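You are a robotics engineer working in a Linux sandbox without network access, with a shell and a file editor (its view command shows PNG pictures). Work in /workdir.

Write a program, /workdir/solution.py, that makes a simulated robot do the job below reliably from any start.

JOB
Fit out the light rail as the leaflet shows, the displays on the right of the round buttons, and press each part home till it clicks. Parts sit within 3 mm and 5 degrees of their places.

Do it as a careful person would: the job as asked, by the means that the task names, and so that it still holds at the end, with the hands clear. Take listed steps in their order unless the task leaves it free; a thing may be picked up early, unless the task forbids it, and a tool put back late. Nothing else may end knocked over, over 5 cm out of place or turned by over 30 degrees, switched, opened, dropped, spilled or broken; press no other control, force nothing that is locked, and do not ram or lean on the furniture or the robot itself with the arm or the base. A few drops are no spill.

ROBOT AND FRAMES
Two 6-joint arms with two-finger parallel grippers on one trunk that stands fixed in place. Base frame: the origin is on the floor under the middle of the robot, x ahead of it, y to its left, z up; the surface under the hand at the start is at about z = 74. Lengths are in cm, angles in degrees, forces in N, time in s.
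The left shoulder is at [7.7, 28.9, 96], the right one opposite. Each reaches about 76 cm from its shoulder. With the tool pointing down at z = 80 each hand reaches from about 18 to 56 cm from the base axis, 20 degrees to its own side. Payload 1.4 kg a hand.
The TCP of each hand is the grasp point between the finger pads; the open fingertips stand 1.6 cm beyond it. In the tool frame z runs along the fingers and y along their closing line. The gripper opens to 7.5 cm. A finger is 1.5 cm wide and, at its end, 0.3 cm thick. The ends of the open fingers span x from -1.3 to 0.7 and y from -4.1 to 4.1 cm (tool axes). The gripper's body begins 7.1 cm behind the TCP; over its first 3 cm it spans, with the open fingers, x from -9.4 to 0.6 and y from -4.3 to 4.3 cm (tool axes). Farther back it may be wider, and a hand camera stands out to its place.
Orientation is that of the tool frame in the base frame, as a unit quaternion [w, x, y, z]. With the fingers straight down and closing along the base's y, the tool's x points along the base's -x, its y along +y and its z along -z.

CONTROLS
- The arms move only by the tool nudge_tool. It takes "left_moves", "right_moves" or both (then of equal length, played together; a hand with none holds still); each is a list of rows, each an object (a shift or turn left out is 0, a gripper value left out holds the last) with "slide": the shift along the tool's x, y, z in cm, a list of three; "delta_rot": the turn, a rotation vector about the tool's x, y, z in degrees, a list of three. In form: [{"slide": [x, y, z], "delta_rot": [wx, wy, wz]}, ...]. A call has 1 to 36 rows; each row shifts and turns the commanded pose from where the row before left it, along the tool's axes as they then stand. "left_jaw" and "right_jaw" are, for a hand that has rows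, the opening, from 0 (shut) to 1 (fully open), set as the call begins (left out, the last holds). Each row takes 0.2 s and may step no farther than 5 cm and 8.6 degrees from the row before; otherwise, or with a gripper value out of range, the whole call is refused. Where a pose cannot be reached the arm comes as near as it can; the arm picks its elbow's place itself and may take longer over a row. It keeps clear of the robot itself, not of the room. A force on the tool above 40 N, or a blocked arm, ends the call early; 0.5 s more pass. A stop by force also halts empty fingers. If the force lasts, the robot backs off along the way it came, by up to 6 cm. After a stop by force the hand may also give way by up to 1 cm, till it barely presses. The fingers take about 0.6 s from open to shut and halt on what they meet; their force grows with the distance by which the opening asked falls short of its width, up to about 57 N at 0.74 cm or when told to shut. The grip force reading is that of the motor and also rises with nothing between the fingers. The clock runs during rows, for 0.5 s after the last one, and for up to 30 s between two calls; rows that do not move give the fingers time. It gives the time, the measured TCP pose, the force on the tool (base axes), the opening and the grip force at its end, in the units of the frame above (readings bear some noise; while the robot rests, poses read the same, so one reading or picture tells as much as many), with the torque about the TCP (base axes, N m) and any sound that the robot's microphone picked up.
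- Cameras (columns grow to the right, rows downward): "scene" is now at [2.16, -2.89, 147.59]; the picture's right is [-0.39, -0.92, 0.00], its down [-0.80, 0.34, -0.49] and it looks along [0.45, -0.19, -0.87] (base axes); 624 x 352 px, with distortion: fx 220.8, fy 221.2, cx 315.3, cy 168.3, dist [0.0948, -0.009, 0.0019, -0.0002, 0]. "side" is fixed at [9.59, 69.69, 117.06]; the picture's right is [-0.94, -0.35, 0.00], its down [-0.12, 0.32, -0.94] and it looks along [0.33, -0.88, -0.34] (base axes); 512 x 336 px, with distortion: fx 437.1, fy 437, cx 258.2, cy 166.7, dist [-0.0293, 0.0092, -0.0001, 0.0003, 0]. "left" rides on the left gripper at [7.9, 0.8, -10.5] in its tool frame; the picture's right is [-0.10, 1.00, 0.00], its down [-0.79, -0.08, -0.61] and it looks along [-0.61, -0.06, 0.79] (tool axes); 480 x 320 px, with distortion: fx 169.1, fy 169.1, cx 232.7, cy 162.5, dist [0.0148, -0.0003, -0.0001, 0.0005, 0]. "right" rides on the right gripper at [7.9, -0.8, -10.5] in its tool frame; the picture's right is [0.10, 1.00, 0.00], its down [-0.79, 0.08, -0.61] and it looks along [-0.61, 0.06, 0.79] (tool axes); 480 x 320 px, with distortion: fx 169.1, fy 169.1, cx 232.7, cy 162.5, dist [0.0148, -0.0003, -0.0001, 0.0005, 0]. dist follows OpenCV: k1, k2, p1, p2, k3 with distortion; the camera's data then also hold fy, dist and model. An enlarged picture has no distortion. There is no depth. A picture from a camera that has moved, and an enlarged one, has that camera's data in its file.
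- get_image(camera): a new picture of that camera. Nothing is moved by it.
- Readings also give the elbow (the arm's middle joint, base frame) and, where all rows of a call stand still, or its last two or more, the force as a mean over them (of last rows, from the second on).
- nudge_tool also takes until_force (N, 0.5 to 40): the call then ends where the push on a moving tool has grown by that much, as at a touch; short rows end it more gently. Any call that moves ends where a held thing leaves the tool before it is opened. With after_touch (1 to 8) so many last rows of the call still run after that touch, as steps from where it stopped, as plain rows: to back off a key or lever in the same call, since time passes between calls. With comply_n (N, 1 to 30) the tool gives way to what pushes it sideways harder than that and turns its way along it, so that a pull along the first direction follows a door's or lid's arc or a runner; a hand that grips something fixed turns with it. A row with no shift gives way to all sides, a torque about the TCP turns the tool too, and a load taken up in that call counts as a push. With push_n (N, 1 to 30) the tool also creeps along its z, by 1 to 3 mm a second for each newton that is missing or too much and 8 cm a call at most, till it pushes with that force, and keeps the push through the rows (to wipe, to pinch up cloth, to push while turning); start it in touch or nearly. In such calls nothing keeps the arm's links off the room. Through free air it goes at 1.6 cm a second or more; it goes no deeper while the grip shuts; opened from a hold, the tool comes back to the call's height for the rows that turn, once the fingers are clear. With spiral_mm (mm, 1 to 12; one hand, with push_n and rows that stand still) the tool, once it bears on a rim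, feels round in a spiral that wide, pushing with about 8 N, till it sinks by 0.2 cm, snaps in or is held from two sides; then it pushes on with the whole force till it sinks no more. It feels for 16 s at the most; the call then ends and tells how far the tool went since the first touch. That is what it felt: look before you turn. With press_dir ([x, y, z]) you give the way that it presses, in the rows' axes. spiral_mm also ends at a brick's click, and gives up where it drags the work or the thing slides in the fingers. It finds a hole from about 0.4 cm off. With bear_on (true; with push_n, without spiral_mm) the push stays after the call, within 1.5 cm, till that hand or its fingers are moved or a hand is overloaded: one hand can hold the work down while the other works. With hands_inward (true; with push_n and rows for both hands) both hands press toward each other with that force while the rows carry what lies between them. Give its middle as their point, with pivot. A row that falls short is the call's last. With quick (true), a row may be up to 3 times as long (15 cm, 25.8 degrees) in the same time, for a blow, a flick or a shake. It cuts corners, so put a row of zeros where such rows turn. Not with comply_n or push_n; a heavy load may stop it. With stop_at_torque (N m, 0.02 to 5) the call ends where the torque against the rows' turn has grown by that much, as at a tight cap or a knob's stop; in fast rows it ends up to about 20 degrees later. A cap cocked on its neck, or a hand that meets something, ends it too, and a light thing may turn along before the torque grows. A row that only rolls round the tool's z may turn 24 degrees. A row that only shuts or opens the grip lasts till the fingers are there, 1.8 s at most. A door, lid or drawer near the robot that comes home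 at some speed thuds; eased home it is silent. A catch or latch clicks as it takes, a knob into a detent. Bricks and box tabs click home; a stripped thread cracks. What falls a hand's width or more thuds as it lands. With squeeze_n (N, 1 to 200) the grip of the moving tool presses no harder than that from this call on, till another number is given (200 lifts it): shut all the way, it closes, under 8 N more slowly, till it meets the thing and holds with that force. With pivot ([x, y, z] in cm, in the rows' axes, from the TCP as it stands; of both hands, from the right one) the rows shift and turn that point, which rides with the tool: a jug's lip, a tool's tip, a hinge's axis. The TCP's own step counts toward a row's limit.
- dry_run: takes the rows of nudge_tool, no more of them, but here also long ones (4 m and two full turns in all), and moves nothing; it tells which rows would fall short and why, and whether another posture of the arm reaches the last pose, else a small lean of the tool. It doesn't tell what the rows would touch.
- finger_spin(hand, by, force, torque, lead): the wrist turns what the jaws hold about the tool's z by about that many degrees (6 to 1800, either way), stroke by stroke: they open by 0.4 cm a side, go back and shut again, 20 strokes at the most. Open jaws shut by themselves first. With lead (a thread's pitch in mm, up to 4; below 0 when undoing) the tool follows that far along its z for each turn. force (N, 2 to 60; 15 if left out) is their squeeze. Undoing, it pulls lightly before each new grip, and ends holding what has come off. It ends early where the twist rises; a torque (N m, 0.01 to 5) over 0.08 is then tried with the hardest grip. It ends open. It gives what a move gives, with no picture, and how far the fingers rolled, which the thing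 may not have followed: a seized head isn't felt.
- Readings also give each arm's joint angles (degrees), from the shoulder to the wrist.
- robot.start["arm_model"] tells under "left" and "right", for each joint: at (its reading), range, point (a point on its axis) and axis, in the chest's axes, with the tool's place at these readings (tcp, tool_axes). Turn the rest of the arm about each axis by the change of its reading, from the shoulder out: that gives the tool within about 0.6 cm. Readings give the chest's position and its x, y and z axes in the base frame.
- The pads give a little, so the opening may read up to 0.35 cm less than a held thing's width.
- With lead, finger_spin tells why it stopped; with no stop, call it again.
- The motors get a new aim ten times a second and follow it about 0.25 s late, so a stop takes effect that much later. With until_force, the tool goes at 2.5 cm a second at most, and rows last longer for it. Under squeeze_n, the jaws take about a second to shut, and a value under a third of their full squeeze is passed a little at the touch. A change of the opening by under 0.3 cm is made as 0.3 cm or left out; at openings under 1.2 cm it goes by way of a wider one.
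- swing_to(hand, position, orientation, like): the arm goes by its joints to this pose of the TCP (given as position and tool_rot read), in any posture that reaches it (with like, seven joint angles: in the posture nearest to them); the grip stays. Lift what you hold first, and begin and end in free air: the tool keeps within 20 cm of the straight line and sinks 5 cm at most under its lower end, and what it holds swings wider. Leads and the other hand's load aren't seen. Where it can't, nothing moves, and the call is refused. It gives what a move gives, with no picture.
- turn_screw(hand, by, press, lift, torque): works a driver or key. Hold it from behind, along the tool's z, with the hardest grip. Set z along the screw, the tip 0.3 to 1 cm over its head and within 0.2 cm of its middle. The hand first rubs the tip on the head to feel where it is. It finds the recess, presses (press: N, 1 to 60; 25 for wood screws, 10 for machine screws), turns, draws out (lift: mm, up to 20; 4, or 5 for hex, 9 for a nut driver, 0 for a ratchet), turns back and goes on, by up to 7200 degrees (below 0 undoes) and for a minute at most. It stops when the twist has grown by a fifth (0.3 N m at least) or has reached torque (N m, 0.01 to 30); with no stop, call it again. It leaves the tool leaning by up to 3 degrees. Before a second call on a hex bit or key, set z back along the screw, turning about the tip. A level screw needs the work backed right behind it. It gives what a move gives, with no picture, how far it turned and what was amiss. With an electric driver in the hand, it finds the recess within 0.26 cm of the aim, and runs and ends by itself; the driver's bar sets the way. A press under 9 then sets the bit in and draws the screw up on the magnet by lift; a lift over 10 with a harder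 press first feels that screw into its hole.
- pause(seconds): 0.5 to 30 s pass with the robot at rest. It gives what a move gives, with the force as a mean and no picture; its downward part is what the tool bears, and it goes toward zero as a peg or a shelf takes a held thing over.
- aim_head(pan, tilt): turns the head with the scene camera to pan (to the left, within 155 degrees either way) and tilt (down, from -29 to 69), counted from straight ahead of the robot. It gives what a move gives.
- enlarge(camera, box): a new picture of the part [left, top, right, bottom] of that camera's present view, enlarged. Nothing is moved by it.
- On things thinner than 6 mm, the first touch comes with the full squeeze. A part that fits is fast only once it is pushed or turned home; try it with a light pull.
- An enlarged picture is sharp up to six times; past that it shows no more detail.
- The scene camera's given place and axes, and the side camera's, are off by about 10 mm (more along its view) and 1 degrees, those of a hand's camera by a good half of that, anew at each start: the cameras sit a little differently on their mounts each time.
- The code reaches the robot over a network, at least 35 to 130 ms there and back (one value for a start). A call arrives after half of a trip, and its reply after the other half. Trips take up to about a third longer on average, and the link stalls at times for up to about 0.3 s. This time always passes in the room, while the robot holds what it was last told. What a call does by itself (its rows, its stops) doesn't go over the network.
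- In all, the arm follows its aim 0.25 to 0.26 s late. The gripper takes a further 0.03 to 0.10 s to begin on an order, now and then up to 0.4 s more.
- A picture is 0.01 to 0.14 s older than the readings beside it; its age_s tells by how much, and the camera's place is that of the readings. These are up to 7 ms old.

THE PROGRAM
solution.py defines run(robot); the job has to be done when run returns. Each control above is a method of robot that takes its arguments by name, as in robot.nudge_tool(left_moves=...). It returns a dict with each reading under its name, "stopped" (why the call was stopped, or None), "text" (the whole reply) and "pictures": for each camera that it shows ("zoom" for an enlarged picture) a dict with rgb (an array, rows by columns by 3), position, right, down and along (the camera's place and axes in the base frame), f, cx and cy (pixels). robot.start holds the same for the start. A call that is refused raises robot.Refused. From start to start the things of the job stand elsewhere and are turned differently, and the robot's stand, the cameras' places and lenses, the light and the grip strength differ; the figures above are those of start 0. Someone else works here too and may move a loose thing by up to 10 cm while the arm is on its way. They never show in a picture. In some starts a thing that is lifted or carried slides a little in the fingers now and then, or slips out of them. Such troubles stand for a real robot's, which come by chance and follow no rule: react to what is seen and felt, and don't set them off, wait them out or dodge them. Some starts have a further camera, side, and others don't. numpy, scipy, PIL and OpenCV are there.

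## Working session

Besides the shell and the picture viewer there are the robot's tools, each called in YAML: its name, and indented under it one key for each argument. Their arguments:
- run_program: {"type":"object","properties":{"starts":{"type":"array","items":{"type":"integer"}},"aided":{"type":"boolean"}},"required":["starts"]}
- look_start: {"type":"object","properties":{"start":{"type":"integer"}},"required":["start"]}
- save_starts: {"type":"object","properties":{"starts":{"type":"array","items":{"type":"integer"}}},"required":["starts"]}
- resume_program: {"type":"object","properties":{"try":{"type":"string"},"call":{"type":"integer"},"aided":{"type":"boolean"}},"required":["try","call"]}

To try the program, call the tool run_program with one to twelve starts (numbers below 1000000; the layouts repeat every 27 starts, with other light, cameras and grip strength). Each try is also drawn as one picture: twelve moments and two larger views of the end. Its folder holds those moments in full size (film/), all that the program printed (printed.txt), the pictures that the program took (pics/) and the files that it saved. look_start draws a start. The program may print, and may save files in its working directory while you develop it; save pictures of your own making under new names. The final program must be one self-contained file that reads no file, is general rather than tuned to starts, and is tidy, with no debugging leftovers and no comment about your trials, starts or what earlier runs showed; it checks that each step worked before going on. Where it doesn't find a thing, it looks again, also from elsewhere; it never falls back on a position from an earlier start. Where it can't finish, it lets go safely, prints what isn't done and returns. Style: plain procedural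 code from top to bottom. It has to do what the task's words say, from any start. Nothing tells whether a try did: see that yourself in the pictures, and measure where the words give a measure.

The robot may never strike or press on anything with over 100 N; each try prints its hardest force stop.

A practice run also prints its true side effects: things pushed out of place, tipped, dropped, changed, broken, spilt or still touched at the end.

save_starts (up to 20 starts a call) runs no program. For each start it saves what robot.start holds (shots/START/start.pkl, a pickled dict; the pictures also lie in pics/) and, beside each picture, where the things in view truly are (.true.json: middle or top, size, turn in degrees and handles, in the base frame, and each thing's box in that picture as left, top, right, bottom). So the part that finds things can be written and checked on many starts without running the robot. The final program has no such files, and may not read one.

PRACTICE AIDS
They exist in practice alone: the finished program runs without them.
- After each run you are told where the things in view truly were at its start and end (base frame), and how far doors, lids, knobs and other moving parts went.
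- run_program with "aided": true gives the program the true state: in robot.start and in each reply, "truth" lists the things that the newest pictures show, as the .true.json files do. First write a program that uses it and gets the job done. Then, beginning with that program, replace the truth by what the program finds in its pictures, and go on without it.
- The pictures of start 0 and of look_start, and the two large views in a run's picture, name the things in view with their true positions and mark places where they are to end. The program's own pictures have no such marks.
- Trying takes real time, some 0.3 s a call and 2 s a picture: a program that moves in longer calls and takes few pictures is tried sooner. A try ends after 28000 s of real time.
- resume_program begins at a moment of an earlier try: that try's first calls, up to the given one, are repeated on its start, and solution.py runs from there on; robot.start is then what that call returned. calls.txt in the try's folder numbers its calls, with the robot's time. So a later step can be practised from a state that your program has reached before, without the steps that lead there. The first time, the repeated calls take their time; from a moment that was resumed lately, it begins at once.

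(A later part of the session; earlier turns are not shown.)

```bash
cd /workdir && cat src/p1_geom.py src/p2_shapes.py src/p3_pic.py src/p4_fit.py
```

```text
# ---------------------------------------------------------------- rigid motions

def turn(degrees):
    """Rotation matrix of a rotation vector given in degrees."""
    return Rotation.from_rotvec(np.radians(np.array(degrees, float))).as_matrix()


def frame(shift=(0, 0, 0), degrees=(0, 0, 0)):
    pose = np.eye(4)
    pose[:3, :3] = turn(degrees)
    pose[:3, 3] = shift
    return pose


def twist(pose):
    """Shift and rotation vector of a pose, as six numbers."""
    return np.r_[pose[:3, 3], np.degrees(Rotation.from_matrix(pose[:3, :3]).as_rotvec())]


def untwist(six):
    return frame(six[:3], six[3:])


def moved(pose, points):
    return np.asarray(points, float) @ pose[:3, :3].T + pose[:3, 3]


def raised(pose, height):
    return frame((0, 0, height)) @ pose


def heading(vector):
    return np.degrees(np.arctan2(vector[1], vector[0]))


def wrapped(degrees):
    return (degrees + 180) % 360 - 180


def ramp(value, zero, one):
    return np.clip((value - zero) / (one - zero), 0, 1)


def block(low, high, rounding=0.0):
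    """Points whose convex hull is a box with rounded edges."""
    low, high = np.add(low, rounding), np.subtract(high, rounding)
    corners = np.array(list(product(*zip(low, high))), float)
    if not rounding:
        return corners
    ways = np.array([w for w in product((-2, -1, 0, 1, 2), repeat=3) if max(map(abs, w)) == 2], float)
    ways /= norm(ways, axis=1, keepdims=True)
    middle = (low + high) / 2
    return np.array([c + rounding * w for c in corners for w in ways if np.all(w * (c - middle) >= 0)])


def lathe(profile, x=0.0, y=0.0):
    """Points whose convex hull is a body of revolution with this (radius, z) profile."""
    angles = np.linspace(0, 2 * np.pi, 36, endpoint=False)
    return np.array([(x + r * np.cos(a), y + r * np.sin(a), z) for r, z in profile for a in angles])


# ---------------------------------------------------------------- the rail and its parts
# A part's frame has its origin where the body meets the plug, z up and x toward the display.
# The rail's frame has its origin in the left hole at the top face, and x along the rail.

TABLE = 74.0
RAIL_HEIGHT = 2.4
RAIL_SPAN = 45.85
PLUG = 0.8
POCKETS = [(4.7, 4.96)] + [(11.15 + 4.95 * k, 1.95 if k % 2 else 5.55) for k in range(6)] + [(40.88, 5.61)]
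RAIL = {
    "name": "rail", "low": np.array([-2.0, -2.29, -RAIL_HEIGHT]), "high": np.array([RAIL_SPAN + 2.0, 2.29, 0.0]),
    "marks": [(block((x - size / 2, -1.39, 0), (x + size / 2, 1.39, 0)), ("dark", "grey")) for x, size in POCKETS]
             + [(lathe([(0.83, 0)], x), ("dark", "grey")) for x in (0, RAIL_SPAN)]}
SOCKET = frame((-1.2, 0, 2.4))
LEAFLET = {"name": "leaflet", "low": np.array([-21.0, -0.5, 0]), "high": np.array([21.0, 1.5, 30.0])}
DECK = {"name": "robot's deck", "low": np.array([-30.0, -46, 80]), "high": np.array([17.5, 46, 90.5])}
LEAFLET_LEAN = frame(degrees=(-28, 0, 0))


def box_shape(name, colour, length, height, marks):
    low, high = np.array([-length / 2, -2.0, 0]), np.array([length / 2, 2.0, height])
    return {"name": name, "colour": colour, "round": False, "low": low, "high": high, "marks": marks,
            "body": block(low, high, 0.3), "plug": block((0.6 - length / 2, -1.3, -PLUG), (length / 2 - 0.6, 1.3, 0))}


def module_shape(colour):
    button, display = lathe([(1.03, 1.7), (1.03, 1.83)], -1.7), block((0.1, -0.6, 1.72), (2.7, 1.2, 1.72))
    return box_shape(colour + " module", colour, 6.6, 1.7, [(button, (None, colour)), (display, (None, colour))])


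def round_shape(name, colour, profile, plug_profile):
    body = lathe(profile)
    return {"name": name, "colour": colour, "round": True, "low": body.min(axis=0), "high": body.max(axis=0),
            "marks": [], "body": body, "plug": lathe(plug_profile)}


MODULES = [module_shape(colour) for colour in ("blue", "red", "yellow", "green")]
CONTROLLER = box_shape("zone controller", "white", 6.0, 2.4,
                       [(lathe([(1.02, 2.4)], -1.2), ("dark", "grey")),
                        (block((0.6, -1.3, 2.4), (2.6, 1.3, 2.4)), ("dark", "grey"))])
# A cover's glossy rim mirrors the mat, so its top looks a little smaller than it is.
COVER_TOP = block((-1.39, -1.89, 1.31), (1.39, 1.89, 1.31))
COVER = box_shape("blank cover", "grey", 3.0, 1.4, [(COVER_TOP, ("grey", "dark"))])
COVER["body"] = np.vstack([COVER["body"][COVER["body"][:, 2] < 0.5], COVER_TOP])
TERMINATOR = round_shape("end terminator", "purple", [(1.05, 0), (1.05, 2.1), (0.95, 2.2)],
                         [(0.73, 0), (0.73, -0.7), (0.63, -0.8)])
BEACON = round_shape("beacon", "orange", [(1.55, 0), (1.55, 2.55), (1.3, 3.25), (0.65, 3.6)],
                     [(0.92, 0), (0.92, -0.6), (0.82, -0.7)])


# ---------------------------------------------------------------- pictures and colours

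HUES = {"red": (-22, 22), "purple": (42, 85), "blue": (100, 160), "green": (192, 240),
        "yellow": (-100, -71), "orange": (-77, -30)}
MAT_CHROMA = np.array([-0.16, -0.14])
QUARTER_TURN = np.array([[0, -1], [1, 0]])


def chroma(rgb):
    level = np.log(rgb + 4)
    return level[..., 0] - level[..., 1], level[..., 2] - level[..., 1]


def white_balance(mat_pixels):
    """Channel gains that give these pixels of the mat their known tint."""
    red, blue = chroma(mat_pixels.astype(np.float32))
    gains = np.exp(MAT_CHROMA - [np.median(red), np.median(blue)])
    return np.array([gains[0], 1, gains[1]], np.float32)


def likeness(rgb, colour):
    """How much each white-balanced pixel looks like the colour, from 0 to 1."""
    red, blue = chroma(rgb)
    lit = ramp(rgb.max(axis=-1), 12, 26)
    if colour in HUES:
        low, high = HUES[colour]
        off = np.abs(wrapped(np.degrees(np.arctan2(blue, red)) - (low + high) / 2))
        weak, strong = (0.36, 0.52) if colour == "green" else (0.2, 0.4)
        return lit * ramp(off, (high - low) / 2 + 3, (high - low) / 2 - 3) * ramp(np.hypot(red, blue), weak, strong)
    if colour == "mat":
        return ramp(np.hypot(red - MAT_CHROMA[0], blue - MAT_CHROMA[1]), 0.14, 0.08)
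    neutral = ramp(red + blue, -0.21, -0.11) * ramp(np.hypot(red, blue), 0.32, 0.2)
    return neutral * (ramp(rgb.max(axis=-1), 75, 45) if colour == "black" else lit)


def camera_pose(picture):
    pose = frame(picture["position"])
    axes = np.array([picture["right"], picture["down"], picture["along"]], float).T
    pose[:3, :3] = Rotation.from_matrix(axes).as_matrix()
    return pose


def make_view(picture, pose, gains):
    """An undistorted, white-balanced picture with its lens matrix and its camera's pose."""
    lens = np.array([[picture["f"], 0, picture["cx"]], [0, picture.get("fy", picture["f"]), picture["cy"]], [0, 0, 1.0]])
    lens[:2, 2] -= 0.5
    rgb = np.ascontiguousarray(picture["rgb"]).astype(np.float32)
    filled = np.ones(rgb.shape[:2], np.uint8)
    if picture.get("dist") is not None:
        rgb, filled = (cv2.undistort(image, lens, np.array(picture["dist"], float)) for image in (rgb, filled))
    return {"rgb": cv2.GaussianBlur(rgb, (0, 0), 0.7) * gains, "lens": lens, "pose": pose,
            "hidden": cv2.dilate(1 - filled, np.ones((5, 5), np.uint8))}


def project(view, points):
    """Pixels and depths of points."""
    local = moved(inv(view["pose"]), points)
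    depth = local[..., 2]
    return (local / np.maximum(depth, 0.5)[..., None]) @ view["lens"][:2].T, depth


def rays(view, pixels):
    pixels = np.asarray(pixels, float)
    ones = np.ones(pixels.shape[:-1] + (1,))
    return np.concatenate([pixels, ones], axis=-1) @ inv(view["lens"]).T @ view["pose"][:3, :3].T


def on_level(view, pixels, z):
    """Where the pixels' rays meet the horizontal plane at z."""
    ways, eye = rays(view, pixels), view["pose"][:3, 3]
    return eye + ways * ((z - eye[2]) / np.minimum(ways[..., 2], -1e-3))[..., None]


def sample(image, pixels):
    """Interpolated values of an image at a two-dimensional array of pixels."""
    return cv2.remap(image, pixels.astype(np.float32), None, cv2.INTER_LINEAR, borderMode=cv2.BORDER_REPLICATE)


def paint(mask, pixels, value=1, grow=0):
    """Fill the convex hull of the pixels, widened by grow."""
    hull = cv2.convexHull(np.round(np.clip(pixels, -5000, 5000) * 8).astype(np.int32))
    cv2.fillConvexPoly(mask, hull, value, cv2.LINE_8, 3)
    if grow >= 1:
        cv2.polylines(mask, [hull], True, value, int(2 * grow), cv2.LINE_8, 3)


def in_sight(view, pixels, border=3):
    height, width = view["hidden"].shape
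    column, row = np.round(np.clip(pixels, -1, 9999)).astype(int).T
    inside = (column >= border) & (column < width - border) & (row >= border) & (row < height - border)
    return inside & (view["hidden"][row.clip(0, height - 1), column.clip(0, width - 1)] == 0)


def outline(view, cloud, spacing=5.0):
    """Evenly spaced points on a convex cloud's silhouette, and their outward normals in the picture."""
    pixels, depth = project(view, cloud)
    ring = cv2.convexHull(pixels.astype(np.float32), returnPoints=False).ravel()
    if depth.min() < 2 or len(ring) < 3:
        return np.zeros((0, 3)), np.zeros((0, 2))
    ahead = np.roll(ring, -1)
    sides = pixels[ahead] - pixels[ring]
    lengths = norm(sides, axis=1) + 1e-9
    ends = np.cumsum(lengths)
    count = int(np.clip(ends[-1] / spacing, 12, 160))
    along = (np.arange(count) + 0.5) * ends[-1] / count
    side = np.searchsorted(ends, along)
    left = ((ends[side] - along) / lengths[side])[:, None]
    normals = sides[side] @ QUARTER_TURN / lengths[side, None]
    return left * cloud[ring[side]] + (1 - left) * cloud[ahead[side]], normals


def darkness(rgb):
    return ramp(rgb.max(axis=-1), 36, 20)


def find_edges(view, pixels, normals, kind, reach):
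    """Offset along each normal of the likeliest edge of this kind, its strength, and whether the spot is lit.

    A kind is the colour inside and the colour outside the edge; None stands for any other.
    Only sharp steps count, so that shading and soft shadows are passed over.
    """
    offsets = np.arange(-reach - 6, reach + 7)
    lines = pixels[:, None] + offsets[None, :, None] * normals[:, None]
    across = (normals @ QUARTER_TURN)[:, None]
    rgb = sum(sample(view["rgb"], lines + k * across) for k in (-2, -1, 0, 1, 2)) / 5
    lit = rgb[:, np.abs(offsets) <= 3].max(axis=(1, 2)) > 50
    inner, outer = (rgb[:, 2:-8] + rgb[:, 3:-7]) / 2, (rgb[:, 7:-3] + rgb[:, 8:-2]) / 2
    slope = rgb[:, 2:] - rgb[:, :-2]
    level = slope.mean(axis=2)
    size = np.hypot(level, 2.5 * norm(slope - level[..., None], axis=2))
    step = np.maximum(size[:, 4:-4] - 0.8 * np.minimum(size[:, :-8], size[:, 8:]), 0)
    contrast = outer[..., 1] / (inner[..., 1] + 2)
    if kind[0] == "dark":
        score = np.maximum(level[:, 4:-4], 0) * likeness(outer, "grey") * ramp(outer[..., 2] / (inner[..., 2] + 4), 1.1, 1.6)
    elif kind[1] == "dark":
        score = np.maximum(-level[:, 4:-4], 0) * likeness(inner, "grey")
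    elif kind[0] is None:
        score = step * np.maximum(likeness(outer, kind[1]) - likeness(inner, kind[1]), 0)
    else:
        inside, outside = np.maximum(likeness(inner, kind[0]), darkness(inner)), likeness(outer, kind[0])
        if kind[0] not in HUES:
            outside = 0.8 * outside * ramp(contrast, 2.0, 1.2)
        score = step * inside * (1 - np.maximum(outside, 0.6 * darkness(outer) * (contrast < 1)))
    offsets = offsets[5:-5]
    best = np.argmax((score * np.exp(-0.5 * (offsets / reach) ** 2))[:, 1:-1], axis=1) + 1
    before, peak, after = (size[np.arange(len(best)), best + 4 + k] for k in (-1, 0, 1))
    shift = np.clip(0.5 * (before - after) / np.minimum(before - 2 * peak + after, -1e-6), -1, 1)
    return offsets[best] + shift, ramp(score[np.arange(len(best)), best], 2, 9), lit


# ---------------------------------------------------------------- fitting shapes to pictures

def curve_normals(view, points, tangents, outward):
    """Normals in the picture of a curve in space, signed like the outward direction."""
    pixels = project(view, points)[0]
    normals = (project(view, points + 0.01 * tangents)[0] - pixels) @ QUARTER_TURN
    normals /= norm(normals, axis=1, keepdims=True) + 1e-12
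    return normals * np.sign(((project(view, points + 0.01 * outward)[0] - pixels) * normals).sum(axis=1))[:, None]


def shape_edges(view, shape, pose):
    """The shape's edges that face the camera, each as points, normals and kind."""
    eye = moved(inv(pose), view["pose"][:3, 3])
    axes = pose[:3, :3].T
    edges = []
    for cloud, kind in shape["marks"]:
        if eye[2] - cloud[0, 2] > 0.2 * norm(eye - cloud.mean(axis=0)):
            points, normals = outline(view, moved(pose, cloud))
            side_height = ((project(view, points - axes[2])[0] - project(view, points)[0]) * normals).sum(axis=1)
            keep = (side_height > 4) | (cloud is not COVER_TOP)
            edges.append((points[keep], normals[keep], kind))
    if shape is RAIL:
        for side in (-1, 1):
            points = moved(pose, [(x, side * shape["high"][1], 0) for x in np.arange(0, RAIL_SPAN, 0.5)])
            edges.append((points, curve_normals(view, points, axes[0], side * axes[1]), ("white", None)))
        return edges
    body, plug = moved(pose, shape["body"]), moved(pose, shape["plug"])
    for cloud, other, colour in ((body, plug, shape["colour"]), (plug, body, "black")):
        points, normals = outline(view, cloud)
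        covered = np.zeros_like(view["hidden"])
        if (colour == "black") == (eye[2] > 0):
            paint(covered, project(view, other)[0], grow=3)
        keep = in_sight({"hidden": covered}, project(view, points)[0])
        edges.append((points[keep], normals[keep], (colour, None)))
    return edges


def behind(view, points, shape, pose, margin=0.15):
    """Which points the thing's bounding box hides from the camera."""
    eye = moved(inv(pose), view["pose"][:3, 3])
    ways = moved(inv(pose), points) - eye + 1e-9
    first, second = (shape["low"] - [margin, margin, 0] - eye) / ways, (shape["high"] + margin - eye) / ways
    enter, leave = np.minimum(first, second).max(axis=-1), np.maximum(first, second).min(axis=-1)
    return (enter < leave) & (enter < 1) & (leave > 0)


def match_edges(view, things, blockers, reach):
    """Points on the things' visible edges, each with normal, matching pixel, strength, light, noise and search span."""
    found = []
    for index, (shape, pose) in enumerate(things):
        others = [thing for thing in things[:index] + things[index + 1:] if thing[0] is not RAIL]
        for points, normals, kind in shape_edges(view, shape, pose):
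            pixels, depth = project(view, points)
            keep = in_sight(view, pixels) & (depth > 2)
            for other in others + list(blockers):
                if keep.any():
                    keep &= ~behind(view, points, *other)
            if keep.any():
                scale = view["lens"][0, 0] / depth[keep]
                span = max(2, round(reach * np.median(scale)))
                offsets, strength, lit = find_edges(view, pixels[keep], normals[keep], kind, span)
                found.append(np.c_[points[keep], normals[keep], pixels[keep] + offsets[:, None] * normals[keep],
                                   strength, lit, np.hypot(0.4, 0.025 * scale), np.full(len(scale), span)])
    return np.vstack(found) if found else np.zeros((0, 11))


def edge_misses(view, matches, motion):
    """How far, in pixels along its normal, each moved model point lies from its match."""
    return ((project(view, moved(motion, matches[:, :3]))[0] - matches[:, 5:7]) * matches[:, 3:5]).sum(axis=1)


def fit_edges(views, things, pivot, spread, reaches, blockers=(), start=None):
    """Move the things together until their edges lie on the pictures' edges.

    spread says how far they are expected to shift and turn about the pivot frame; reaches are the
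    search distances in cm, round by round. Returns the motion, the share and number of edge points
    that agree with it, and the information that the pictures give about its twist.
    """
    def motion(six):
        return pivot @ untwist(six) @ inv(pivot)

    six = np.zeros(6) if start is None else twist(inv(pivot) @ start @ pivot)
    prior = np.diag(1 / np.square(spread))
    for reach in reaches:
        before = motion(six)
        matches = [match_edges(view, [(shape, before @ pose) for shape, pose in things], blockers, reach) for view in views]
        strength, lit, noise, span = np.vstack(matches)[:, 7:].T

        def misses(guess):
            return np.concatenate([edge_misses(*pair, motion(guess) @ inv(before)) for pair in zip(views, matches)])

        slopes = np.array([misses(six + 0.01 * way) - misses(six) for way in np.eye(6)]).T / 0.01
        for softness in (0.6, 0.4, 0.25, 0.15, 0.15):
            miss = misses(six)
            weight = strength / (1 + (miss / np.maximum(softness * span, noise)) ** 2) ** 2 / (4 * noise ** 2)
            information = slopes.T @ (slopes * weight[:, None])
            six = six - np.linalg.solve(information + prior, slopes.T @ (weight * miss) + prior @ six)
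    agree = (np.abs(misses(six)) < 2.5 * noise) & (strength > 0.3)
    against = np.where(lit, 1, 0.2)[~agree].sum()
    return {"motion": motion(six), "share": agree.sum() / (agree.sum() + against + 1), "count": agree.sum(),
            "information": information}


def search_bright(view, probes, weights, pivot, spread, tries):
    """Random search for the motion that puts probes of positive weight on bright grey and the others off it."""
    shine = cv2.GaussianBlur(view["rgb"][..., 2] * likeness(view["rgb"], "grey"), (0, 0), 1.0)
    shine = np.where(view["hidden"], 0, shine - 0.3 * np.percentile(shine, 99.5)).astype(np.float32)
    shine[[0, -1]] = shine[:, [0, -1]] = 0
    chance = np.random.default_rng(0)
    local = moved(inv(pivot), probes)
    best = np.zeros((1, 6))
    for width, count in ((1, tries), (0.3, 2000), (0.12, 2000), (0.05, 2000), (0.02, 2000), (0.01, 1000)):
        sixes = best[chance.integers(len(best), size=count)] + width * chance.normal(size=(count, 6)) * spread
        sixes, scores = np.vstack([best, sixes]), []
        for some in np.array_split(sixes, len(sixes) // 2000 + 1):
            points = moved(pivot, local @ turn(some[:, 3:]).transpose(0, 2, 1) + some[:, None, :3])
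            scores.append(sample(shine, project(view, points)[0]) @ weights)
        scores = np.concatenate(scores) * np.exp(-0.004 * np.square(sixes / spread).sum(axis=1))
        best = sixes[np.argsort(-scores)[:25]]
    return pivot @ untwist(best[0]) @ inv(pivot)


def search_rail(view, guess, pivot, spread, tries):
    """The motion that lays the empty rail's bright top and dark pockets on the picture."""
    grid = np.array([(x, y, 0.0) for x in np.arange(-4.1, RAIL_SPAN + 4.3, 0.7) for y in (-3.2, -1.8, 0, 1.8, 3.2)])
    sunk = np.zeros(len(grid), bool)
    for x, size in POCKETS + [(0, 1.6), (RAIL_SPAN, 1.6)]:
        sunk |= (np.abs(grid[:, 0] - x) < size / 2) & (grid[:, 1] == 0)
    weights = np.where(np.abs(grid[:, 1]) > 3, -1.0, np.where(sunk, -1.0, np.where(grid[:, 1] == 0, 3.0, 1.0)))
    beyond = np.abs(grid[:, 0] - RAIL_SPAN / 2) > RAIL_SPAN / 2 + 1.6
    weights[beyond] = np.where(grid[beyond, 1] == 0, 0, -2)
    return search_bright(view, moved(guess, grid), weights, pivot, spread, tries)
```

```bash
cd /workdir && cat src/p5_find.py src/p6_arm.py src/p7_hand.py src/p8_move.py
```

```text
# ---------------------------------------------------------------- finding loose parts

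PATCH_SCALE = 8


def resting_poses(shape):
    """The ways in which a part can rest on a level face at the origin, the usual one first."""
    if shape["round"]:
        tilts = [(0, 90), (0, 0), (180, 0)]
    elif shape is COVER:
        tilts = [(0, 0), (180, 0), (90, 0), (0, 90), (46, 0), (0, 49)]
    else:
        tilts = [(0, 0), (180, 0), (90, 0), (-90, 0), (0, 90), (0, -90), (46, 0), (-46, 0)]
    poses = [frame(degrees=(*tilt, 0)) for tilt in tilts]
    return [frame((*-middle(shape, pose)[:2], -lowest(shape, pose))) @ pose for pose in poses]


def twins(shape, pose):
    """The poses that look the same as this one."""
    step = 15 if shape["round"] else 180 if shape is COVER else 360
    return np.array([pose @ frame(degrees=(0, 0, spin)) for spin in range(0, 360, step)])


def nearest_twin(shape, pose, other):
    spin = heading((inv(pose) @ other)[:, 0])
    return pose @ frame(degrees=(0, 0, spin if shape["round"] else 180 * round(spin / 180) if shape is COVER else 0))


def middle(shape, pose):
    return moved(pose, (shape["low"] + shape["high"]) / 2)


def lowest(shape, pose):
    return moved(pose, np.vstack([shape["body"], shape["plug"]]))[:, 2].min()


def without(view, things, margin=0.3):
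    """The view with these things masked out."""
    height, width = view["hidden"].shape
    pixels = np.dstack(np.meshgrid(np.arange(1, width + 1, 3), np.arange(1, height + 1, 3)))
    far = view["pose"][:3, 3] + 300 * rays(view, pixels)
    covered = np.zeros(pixels.shape[:2], bool)
    for shape, pose in things:
        covered |= behind(view, far, shape, pose, margin)
    return dict(view, hidden=view["hidden"] | covered.repeat(3, axis=0).repeat(3, axis=1)[:height, :width])


def patch(view, centre, radius):
    """The square around a point, resampled to PATCH_SCALE pixels a centimetre."""
    (column, row), depth = project(view, centre)
    zoom, half = PATCH_SCALE * max(depth, 3) / view["lens"][0, 0], round(PATCH_SCALE * radius)
    warp = np.array([[zoom, 0, half - zoom * column], [0, zoom, half - zoom * row], [0, 0, 1]])
    rgb = cv2.GaussianBlur(view["rgb"], (0, 0), 0.4 / zoom) if zoom < 0.5 else view["rgb"]
    size = (2 * half + 1, 2 * half + 1)
    return dict(view, lens=warp @ view["lens"], rgb=cv2.warpAffine(rgb, warp[:2], size),
                hidden=cv2.warpAffine(view["hidden"], warp[:2], size, flags=cv2.INTER_NEAREST, borderValue=1))


def sketch(view, shape, pose):
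    """A picture of labels: 1 where the part's body is, 2 its upper face, 3 its button and 4 what is black."""
    labels = np.zeros(view["hidden"].shape, np.uint8)
    eye = moved(inv(pose), view["pose"][:3, 3])
    heights = shape["body"] @ pose[2, :3]
    layers = [(shape["body"], 1), (shape["body"][heights > heights.max() - 0.3], 2)]
    layers.insert(2 * (eye[2] < 0), (shape["plug"], 4))
    if eye[2] > shape["high"][2] and len(shape["marks"]) == 2:
        layers += [(shape["marks"][0][0], 1 if shape is CONTROLLER else 3), (shape["marks"][1][0], 5)]
    for cloud, label in layers:
        paint(labels, project(view, moved(pose, cloud))[0], label)
    return labels


def edge_directions(image, faint):
    """Two maps that hold cosine and sine of twice each edge's direction, faded where it is faint."""
    across, down = (cv2.Sobel(image, cv2.CV_32F, *order, scale=0.125) for order in ((1, 0), (0, 1)))
    energy = (across ** 2 + down ** 2).sum(axis=2) + faint ** 2
    return [(across ** 2 - down ** 2).sum(axis=2) / energy, (2 * across * down).sum(axis=2) / energy]


def templates(labels):
    """What is compared with the maps of evidence: each label's area, and the edges."""
    faces = np.dstack([labels > 0, labels > 2]).astype(np.float32)
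    edges = edge_directions(cv2.GaussianBlur(faces, (0, 0), 0.8), 0.2)
    return [np.float32(labels == label) for label in range(1, 6)] + [2.5 * edge for edge in edges]


def evidence(view, shape):
    """For each label of sketch, how much each pixel speaks for (1) or against (-1) it; and the sharp edges."""
    rgb, seen = view["rgb"], view["hidden"] == 0
    mat = (likeness(rgb, "mat") > 0.5) & seen
    brightness = rgb[..., 1] / (np.percentile(rgb[..., 1][mat], 60) if mat.any() else 100)
    colour, dark = likeness(rgb, shape["colour"]), darkness(rgb)
    neutral = ramp(sum(chroma(rgb)), -0.21, -0.11) * (1 - dark)
    if shape["colour"] in HUES:
        neutral = neutral * (1 - colour)
        side = top = np.maximum(colour, 0.5 * dark)
    else:
        side = np.maximum(colour * ramp(brightness, *((0.2, 0.5) if shape is CONTROLLER else (1.8, 1.3))), 0.5 * dark)
        top = colour * (ramp(brightness, 0.8, 1.2) if shape is CONTROLLER else
                        ramp(brightness, 2.0, 1.6) * ramp(brightness, 0.15, 0.55))
    shares = [side, top, neutral * ramp(brightness, 0.7, 1.3), neutral * ramp(brightness, 1.0, 0.7) + 0.6 * dark,
              0.3 + 0.7 * (neutral * ramp(brightness, 1.4, 0.8) + dark)]
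    sharp = np.log(rgb + 15) - cv2.GaussianBlur(np.log(rgb + 15), (0, 0), 2.5) * 0.8
    return [np.float32(layer * seen) for layer in [2 * share - 1 for share in shares] + edge_directions(sharp, 0.06)]


def match_part(view, shape, centre, radius, rests):
    """The resting poses within radius of centre that fit the picture best, each with its score and quality."""
    near = patch(view, centre, radius + 5)
    maps, pixel, border = evidence(near, shape), project(near, centre)[0], round(PATCH_SCALE * radius)
    results = []
    for way, rest in enumerate(rests):
        height = TABLE + middle(shape, rest)[2]
        spot = on_level(near, pixel, height)
        for yaw in range(0, 1 if shape["round"] and abs(rest[2, 2]) > 0.9 else 360, 12):
            pose = frame((*spot[:2], TABLE), (0, 0, yaw)) @ rest
            labels = sketch(near, shape, pose)[border:-border, border:-border]
            scores = sum(cv2.matchTemplate(*pair, cv2.TM_CCORR) for pair in zip(maps, templates(labels)))
            _, score, _, corner = cv2.minMaxLoc(scores)
            shift = on_level(near, pixel + corner - border, height) - spot
            results.append((score * (0.85 if way else 1), frame(shift) @ pose))
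    best = []
    for score, pose in sorted(results, key=lambda result: -result[0]):
        if len(best) == 5 or score <= 0 or (best and score < 0.7 * best[0]["score"]):
            break
        if all(norm(twist(inv(other["pose"]) @ nearest_twin(shape, pose, other["pose"]))[3:]) > 30 for other in best):
            labels = sketch(near, shape, pose)
            around = (cv2.dilate(labels, np.ones((9, 9), np.uint8)) > 0) & (labels == 0)
            seen = max(((labels > 0) & (near["hidden"] == 0)).sum(), (labels > 0).sum() / 2)
            inside = sum(maps[label - 1][labels == label].sum() for label in range(1, 6)) / seen
            best.append({"score": score, "pose": pose, "quality": inside - (maps[1][around] > 0.3).mean()})
    return best


def locate_part(view, shape, centre, radius, others, slack, tumbled):
    """Pose and edge agreement of a resting part near centre, or None.

    slack allows for an error in the camera's height; a tumbled part may rest on any of its faces.
    """
    masked, rests = without(patch(view, centre, radius + 7), others), resting_poses(shape)[:None if tumbled else 1]
    found = match_part(masked, shape, centre, radius, rests)
    if found and norm(middle(shape, found[0]["pose"]) - centre) > 0.07 * norm(view["pose"][:3, 3] - centre):
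        found = match_part(masked, shape, middle(shape, found[0]["pose"]), 1, rests)
    spread = np.array([0.5, 0.5, slack / 8 if shape is COVER else slack, 1.5 * slack, 1.5 * slack, 8])
    for match in found:
        fit = fit_edges([view], [(shape, match["pose"])], frame(middle(shape, match["pose"])), spread, (0.4, 0.25, 0.15), others)
        match.update(pose=fit["motion"] @ match["pose"], share=fit["share"], score=match["score"] * (0.2 + fit["share"]))
    found = [match for match in found if match["quality"] > 0.15 and match["share"] > 0.4]
    return max(found, key=lambda match: match["score"], default=None)


def find_parts(view, shape, others, area, tumbled):
    """All loose parts of this shape in the masked area of a picture, the clearest first."""
    mask = (cv2.blur(likeness(view["rgb"], shape["colour"]), (3, 3)) > 0.5) & area
    count, _, stats, centres = cv2.connectedComponentsWithStats(np.uint8(mask))
    found = []
    for label in range(1, count):
        centre = on_level(view, centres[label], TABLE + 1.7)
        size = stats[label, cv2.CC_STAT_AREA] * (project(view, centre)[1] / view["lens"][0, 0]) ** 2
        if (1.2 if shape["round"] else 2.5) < size < 70:
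            match = locate_part(view, shape, centre, 3, others, 0.02, tumbled)
            if match:
                found.append(match)
    distinct = []
    for match in sorted(found, key=lambda match: -match["quality"] - match["share"]):
        if all(norm(middle(shape, match["pose"]) - middle(shape, other["pose"])) > 2 for other in distinct):
            distinct.append(match)
    return distinct


# ---------------------------------------------------------------- the arms' geometry
# Joint angles here are azimuth, shoulder, elbow, wrist pitch, wrist yaw and roll, alike for both arms.

SIDES = {"left": 1, "right": -1}
UPPER_ARM, FOREARM, ELBOW_OFFSET = 26.4, np.hypot(24.5, 6.0), np.degrees(np.arctan2(6.0, 24.5))
WRIST_LINK, WRIST_TO_TCP = 7.4, np.array([4.4, 0, 16.63])
JOINT_LOW = np.array([-110, -30, ELBOW_OFFSET, -88, -88, -118])
JOINT_HIGH = np.array([110, 118, 160, 88, 88, 118])
DOWN = frame(degrees=(0, 180, 0))
MASSES = [(1, 1.5, (0, 0, 13)), (2, 1.0, (12, 0, 5)), (3, 0.45, (4, 0, -5)), (4, 0.4, (0, 0, -1)), (6, 0.7, (-3.5, 0, -9))]
WORK_CENTRE = np.array([45.0, 0, TABLE + RAIL_HEIGHT])
ERROR_MEANS = np.r_[np.zeros(12), 0, 0.04, 0.1, 0.5, 0.9, 0, np.zeros(6)]
ERROR_SPREADS = np.r_[[2] * 3, 0.3, 0.3, 1.5, 2, 2, 2, 3, 2.5, 2.5, 0.01, 0.1, 0.15, 0.5, 0.6, 0.6, [0.1] * 3, [0.4] * 3]


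def arm_base(hand):
    return np.array([6.0, 30.0 * SIDES[hand], 96.0])


def link_frames(hand, joints):
    """The frames after each joint, and last the tool's."""
    azimuth, shoulder, elbow, pitch, yaw, roll = joints
    steps = [frame(arm_base(hand), (0, 0, azimuth)), frame((2, 0, 0), (0, shoulder, 0)),
             frame((0, 0, UPPER_ARM), (0, elbow - 90, 0)), frame((24.5, 0, 6), (0, pitch - 90, 0)),
             frame((0, 0, -WRIST_LINK), (yaw, 0, 0)), frame(degrees=(0, 0, roll)), DOWN @ frame(WRIST_TO_TCP)]
    return list(accumulate(steps, np.matmul))


def solve_joints(hand, tools, zeros=0):
    """Joint angles for tool poses, and the degrees to spare before a limit (below 0: out of reach)."""
    axes = tools[..., :3, :3]
    wrist = tools[..., :3, 3] - axes @ WRIST_TO_TCP - arm_base(hand)
    azimuth = np.arctan2(wrist[..., 1], wrist[..., 0])
    cos, sin = np.cos(azimuth)[..., None], np.sin(azimuth)[..., None]
    upright = axes @ DOWN[:3, :3]
    ahead = cos * upright[..., 0, :] + sin * upright[..., 1, :]
    aside = cos * upright[..., 1, :] - sin * upright[..., 0, :]
    lean = np.arctan2(ahead[..., 2], upright[..., 2, 2])
    yaw, roll = -np.arcsin(aside[..., 2].clip(-1, 1)), np.arctan2(aside[..., 0], aside[..., 1])
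    out = np.hypot(wrist[..., 0], wrist[..., 1]) - 2 + WRIST_LINK * np.sin(lean)
    up = wrist[..., 2] + WRIST_LINK * np.cos(lean)
    stretch = np.hypot(out, up)
    bend = np.arccos(np.clip((stretch ** 2 - UPPER_ARM ** 2 - FOREARM ** 2) / (2 * UPPER_ARM * FOREARM), -1, 1))
    shoulder = np.arctan2(out, up) - np.arctan2(FOREARM * np.sin(bend), UPPER_ARM + FOREARM * np.cos(bend))
    joints = np.degrees(np.stack([azimuth, shoulder, bend, lean + np.pi - shoulder - bend, yaw, roll], axis=-1))
    joints = wrapped(joints + [0, 0, ELBOW_OFFSET, -ELBOW_OFFSET, 0, 0] - zeros)
    spare = np.minimum(joints - JOINT_LOW, JOINT_HIGH - joints) * [1, 1, 0.5, 1, 1, 1]
    return joints, np.minimum(spare.min(axis=-1), 20 * (UPPER_ARM + FOREARM - stretch))


def joint_loads(hand, joints):
    """Torque of the arm's own weight on each joint, in N m."""
    links = link_frames(hand, joints)
    weights = [(link, moved(links[link], centre), [0, 0, -0.0981 * mass]) for link, mass, centre in MASSES]
    return np.array([sum(np.cross(centre - links[joint][:3, 3], weight) for link, centre, weight in weights if link >= joint)
                     @ links[joint][:3, axis] for joint, axis in enumerate((2, 1, 1, 1, 0, 2))])


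def posture(hand, read):
    """What bent_pose needs to know of a tool pose as it is read."""
    joints = solve_joints(hand, read)[0]
    return hand, joints, joint_loads(hand, joints), inv(link_frames(hand, joints)[-1]) @ read


def stand_error(errors):
    return frame(WORK_CENTRE + errors[:3], errors[3:6]) @ frame(-WORK_CENTRE)


def bent_pose(errors, hand, joints, loads, rest):
    """Where the tool truly is, given the errors of the stand, the joints' zeros, their give and the flange."""
    bent = joints + errors[6:12] + errors[12:18] * loads
    return stand_error(errors) @ link_frames(hand, bent)[-1] @ rest @ untwist(errors[18:])


# ---------------------------------------------------------------- the hand in its own camera

OPENING = 7.5
FINGERTIP = np.array([0.6, 0.15, 1.5])


def finger_clouds(opening):
    """Convex clouds, in the tool frame, that cover the fingers and the gripper's body."""
    def slab(z, back, thick):
        return block((back, opening / 2, z), (0.7, opening / 2 + thick, z))

    finger = [np.vstack([slab(1.6, -1.3, 0.35), slab(-1.5, -3.6, 1.1)]),
              np.vstack([slab(-1.5, -3.6, 1.1), slab(-5.0, -9.0, 2.8), slab(-7.1, -9.4, 2.8)])]
    return [cloud * [1, side, 1] for cloud in finger for side in (-1, 1)] + [block((-9.4, -4.6, -10.5), (0.7, 4.6, -6.2))]


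def hide_hand(view, tool, opening):
    for cloud in finger_clouds(opening):
        paint(view["hidden"], project(view, moved(tool, cloud))[0], grow=2 + view["lens"][0, 0] / 150)


def find_fingertips(views):
    """The two open fingertips' pixels, from pictures in which only the background differs."""
    light = np.max([view["rgb"].max(axis=2) / np.median(view["rgb"][..., 1]) for view in views], axis=0)
    dark = cv2.morphologyEx((light < 0.55).astype(np.uint8), cv2.MORPH_OPEN, np.ones((3, 3), np.uint8))
    _, labels, stats, _ = cv2.connectedComponentsWithStats(dark)
    fingers = sorted(set(labels[-1]) - {0}, key=lambda label: -stats[label, cv2.CC_STAT_AREA])[:2]
    tips = []
    for label in fingers:
        rows, columns = np.nonzero(labels == label)
        tips.append((columns[rows < rows.min() + 3].mean(), rows.min() - 0.5))
    return np.array(sorted(tips))


def fit_mount(view, mount, tips):
    """The camera's pose in the tool frame that puts the fingertips on these pixels."""
    ends = (FINGERTIP + [0, OPENING / 2, 0]) * [[1, -1, 1], [1, 1, 1]]

    def misses(six):
        return np.r_[(project(dict(view, pose=mount @ untwist(six)), ends)[0] - tips).ravel() / 0.5,
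                     six / [0.3, 0.3, 0.6, 0.35, 0.35, 0.35]]

    return mount @ untwist(least_squares(misses, np.zeros(6)).x)


def hand_spheres(opening):
    """Centres and radii, in the tool frame, of spheres that fill the fingers, gripper, camera and wrist."""
    spheres = [(8.7, 0, -11.5, 2.6), (4, 0, -11, 1.8), (-4.4, 0, -11, 4.2), (-4.4, 0, -16.6, 4.5), (-4.4, 0, -23, 5)]
    spheres += [(x, y, -7.8, 2.2) for x in (-7.7, -4.4, -1.1) for y in (-2.8, 0, 2.8)]
    for z, back, radius in ((1.4, -1.3, 0.2), (0.6, -1.9, 0.28), (-0.4, -2.7, 0.4), (-1.5, -3.6, 0.55),
                            (-3.2, -6.4, 0.95), (-5.0, -9.2, 1.4)):
        spheres += [(x, side * (opening / 2 + radius), z, radius)
                    for x in np.linspace(back + radius, 0.7 - radius, 4) for side in (-1, 1)]
    return np.array(spheres)


def part_spheres(shape, pose):
    points = moved(pose, block(shape["low"] - [0, 0, PLUG], shape["high"]))
    points = np.vstack([points, (points[:4] + points[4:]) / 2])
    return np.c_[points, np.zeros(len(points))]


def clearance(tools, spheres, things, floor=TABLE):
    """For each tool pose, the least gap between the spheres and the things or the floor."""
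    centres = spheres[:, :3] @ tools[:, :3, :3].transpose(0, 2, 1) + tools[:, None, :3, 3]
    gaps = centres[..., 2] - floor
    for shape, pose in things:
        local = moved(inv(pose), centres.reshape(-1, 3)).reshape(centres.shape)
        gaps = np.minimum(gaps, norm(local - local.clip(shape["low"], shape["high"]), axis=-1))
    return (gaps - spheres[:, 3]).min(axis=1)


# ---------------------------------------------------------------- moving the arms
# The dict cell holds all that is known: the last reading, each arm's calibration and the things' poses.

ROW_CM, ROW_DEGREES, MOST_ROWS = 3.5, 7.5, 36
STILL = np.eye(4)


def note(cell, reply):
    """Keep the readings of a reply, and whether it tells of a click."""
    cell["clicked"] |= any(sound in str(reply.get("heard")) for sound in ("snap", "click"))
    for hand in SIDES:
        read = frame(reply[hand + "_position"])
        read[:3, :3] = Rotation.from_quat(np.roll(reply[hand + "_tool_rot"], -1)).as_matrix()
        cell[hand].update(read=read, jaws=reply[hand + "_gripper_width"])
    cell["reading"] = reply


def as_true(cell, hand, read):
    return bent_pose(cell[hand]["errors"], *posture(hand, read))


def as_read(cell, hand, true):
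    read = true
    for _ in range(4):
        read = read @ inv(as_true(cell, hand, read)) @ true
    return read


def tool_pose(cell, hand):
    return as_true(cell, hand, cell[hand]["read"])


def reach_margin(cell, hand, tools):
    """Degrees that the joints have to spare at these true tool poses."""
    errors = cell[hand]["errors"]
    return solve_joints(hand, inv(stand_error(errors)) @ tools, errors[6:12])[1]


def fixed_things(cell):
    return [(RAIL, cell["rail"])] + cell["fitted"]


def loose_things(cell, but=None):
    return cell["obstacles"] + [(part["shape"], part["pose"]) for part in cell["loose"] if part is not but]


def nudge(cell, hand, steps, **options):
    """Run steps, given as motions in the tool frame. Returns whether they ran without a stop."""
    rows = [{"slide": six[:3].tolist(), "delta_rot": six[3:].tolist()} for six in map(twist, steps)]
    for first in range(0, len(rows), MOST_ROWS):
        reply = cell["robot"].nudge_tool(**{hand + "_moves": rows[first:first + MOST_ROWS]}, **options)
        note(cell, reply)
        if reply["stopped"]:
            return False
    return True


def straight(motion, stride):
    """Steps of at most stride that make up a motion along a straight line."""
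    six = twist(motion)
    count = int(max(norm(six[:3]) / stride, norm(six[3:]) / ROW_DEGREES)) + 1
    return [inv(untwist(six * k / count)) @ untwist(six * (k + 1) / count) for k in range(count)]


def move(cell, hand, goal, stride=1.5, tolerance=1.0):
    """Go straight to a true pose, making up for what the arm falls short. Returns whether it got there."""
    read = as_read(cell, hand, goal)
    for _ in range(3):
        if not nudge(cell, hand, straight(inv(cell[hand]["read"]) @ read, stride) + [STILL]):
            return False
        miss = norm((cell[hand]["read"] - read)[:3, 3])
        if miss < tolerance:
            break
    return miss < max(tolerance, 0.6)


def set_jaws(cell, hand, width):
    nudge(cell, hand, [STILL] * 2, **{hand + "_jaw": float(np.clip(width / OPENING, 0, 1))})


def travel(cell, hand, goal, load=None):
    """Go by the joints to a true pose, in an arc just high enough to clear everything."""
    first, last = (solve_joints(hand, pose)[0] for pose in (cell[hand]["read"], as_read(cell, hand, goal)))
    spheres = hand_spheres(cell[hand]["jaws"])
    spheres = spheres if load is None else np.vstack([spheres, part_spheres(*load)])
    phase = np.linspace(0, np.pi, 12 + int(np.abs(last - first).max() / 3))
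    level = first + np.outer((1 - np.cos(phase)) / 2, last.clip(JOINT_LOW, JOINT_HIGH) - first)
    errors = [inv(pose) @ as_true(cell, hand, pose) for pose in (link_frames(hand, joints)[-1] for joints in level)]
    for lift in range(0, 42, 3):
        path = [link_frames(hand, joints)[-1] for joints in level - np.outer(np.sin(phase), [0, lift, 0, 0, 0, 0])]
        gaps = clearance(np.matmul(path, errors), spheres, fixed_things(cell) + loose_things(cell))
        wanted = np.minimum(np.interp(phase, [0, np.pi], gaps[[0, -1]]) - 0.2 + 2 * np.sin(phase), 2)
        if np.all(gaps >= wanted):
            break
    corners = [cell[hand]["read"]]
    for pose, following in zip(path[1:], path[2:]):
        if len(straight(inv(corners[-1]) @ following, ROW_CM)) > 1:
            corners.append(pose)
    legs = [inv(start) @ end for start, end in zip(corners, corners[1:] + path[-1:])]
    ran = nudge(cell, hand, [step for leg in legs for step in straight(leg, ROW_CM)] + [STILL])
    return ran and norm((tool_pose(cell, hand) - goal)[:3, 3]) < 2


def parking_pose(hand):
    return frame((12, 52 * SIDES[hand], 100), (0, 0, 75 * SIDES[hand])) @ DOWN


def park(cell, hand):
    """Take a hand out of the other's way and out of the scene camera's view."""
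    goal = parking_pose(hand)
    if norm((cell[hand]["read"] - goal)[:3, 3]) < 3:
        return
    if cell["rail"] is not None:
        travel(cell, hand, as_true(cell, hand, goal))
    else:
        orientation = np.roll(Rotation.from_matrix(goal[:3, :3]).as_quat(), 1)
        note(cell, cell["robot"].swing_to(hand=hand, position=goal[:3, 3].tolist(), orientation=orientation.tolist()))


def make_way(cell, hand):
    for other in SIDES:
        if other != hand:
            park(cell, other)
```

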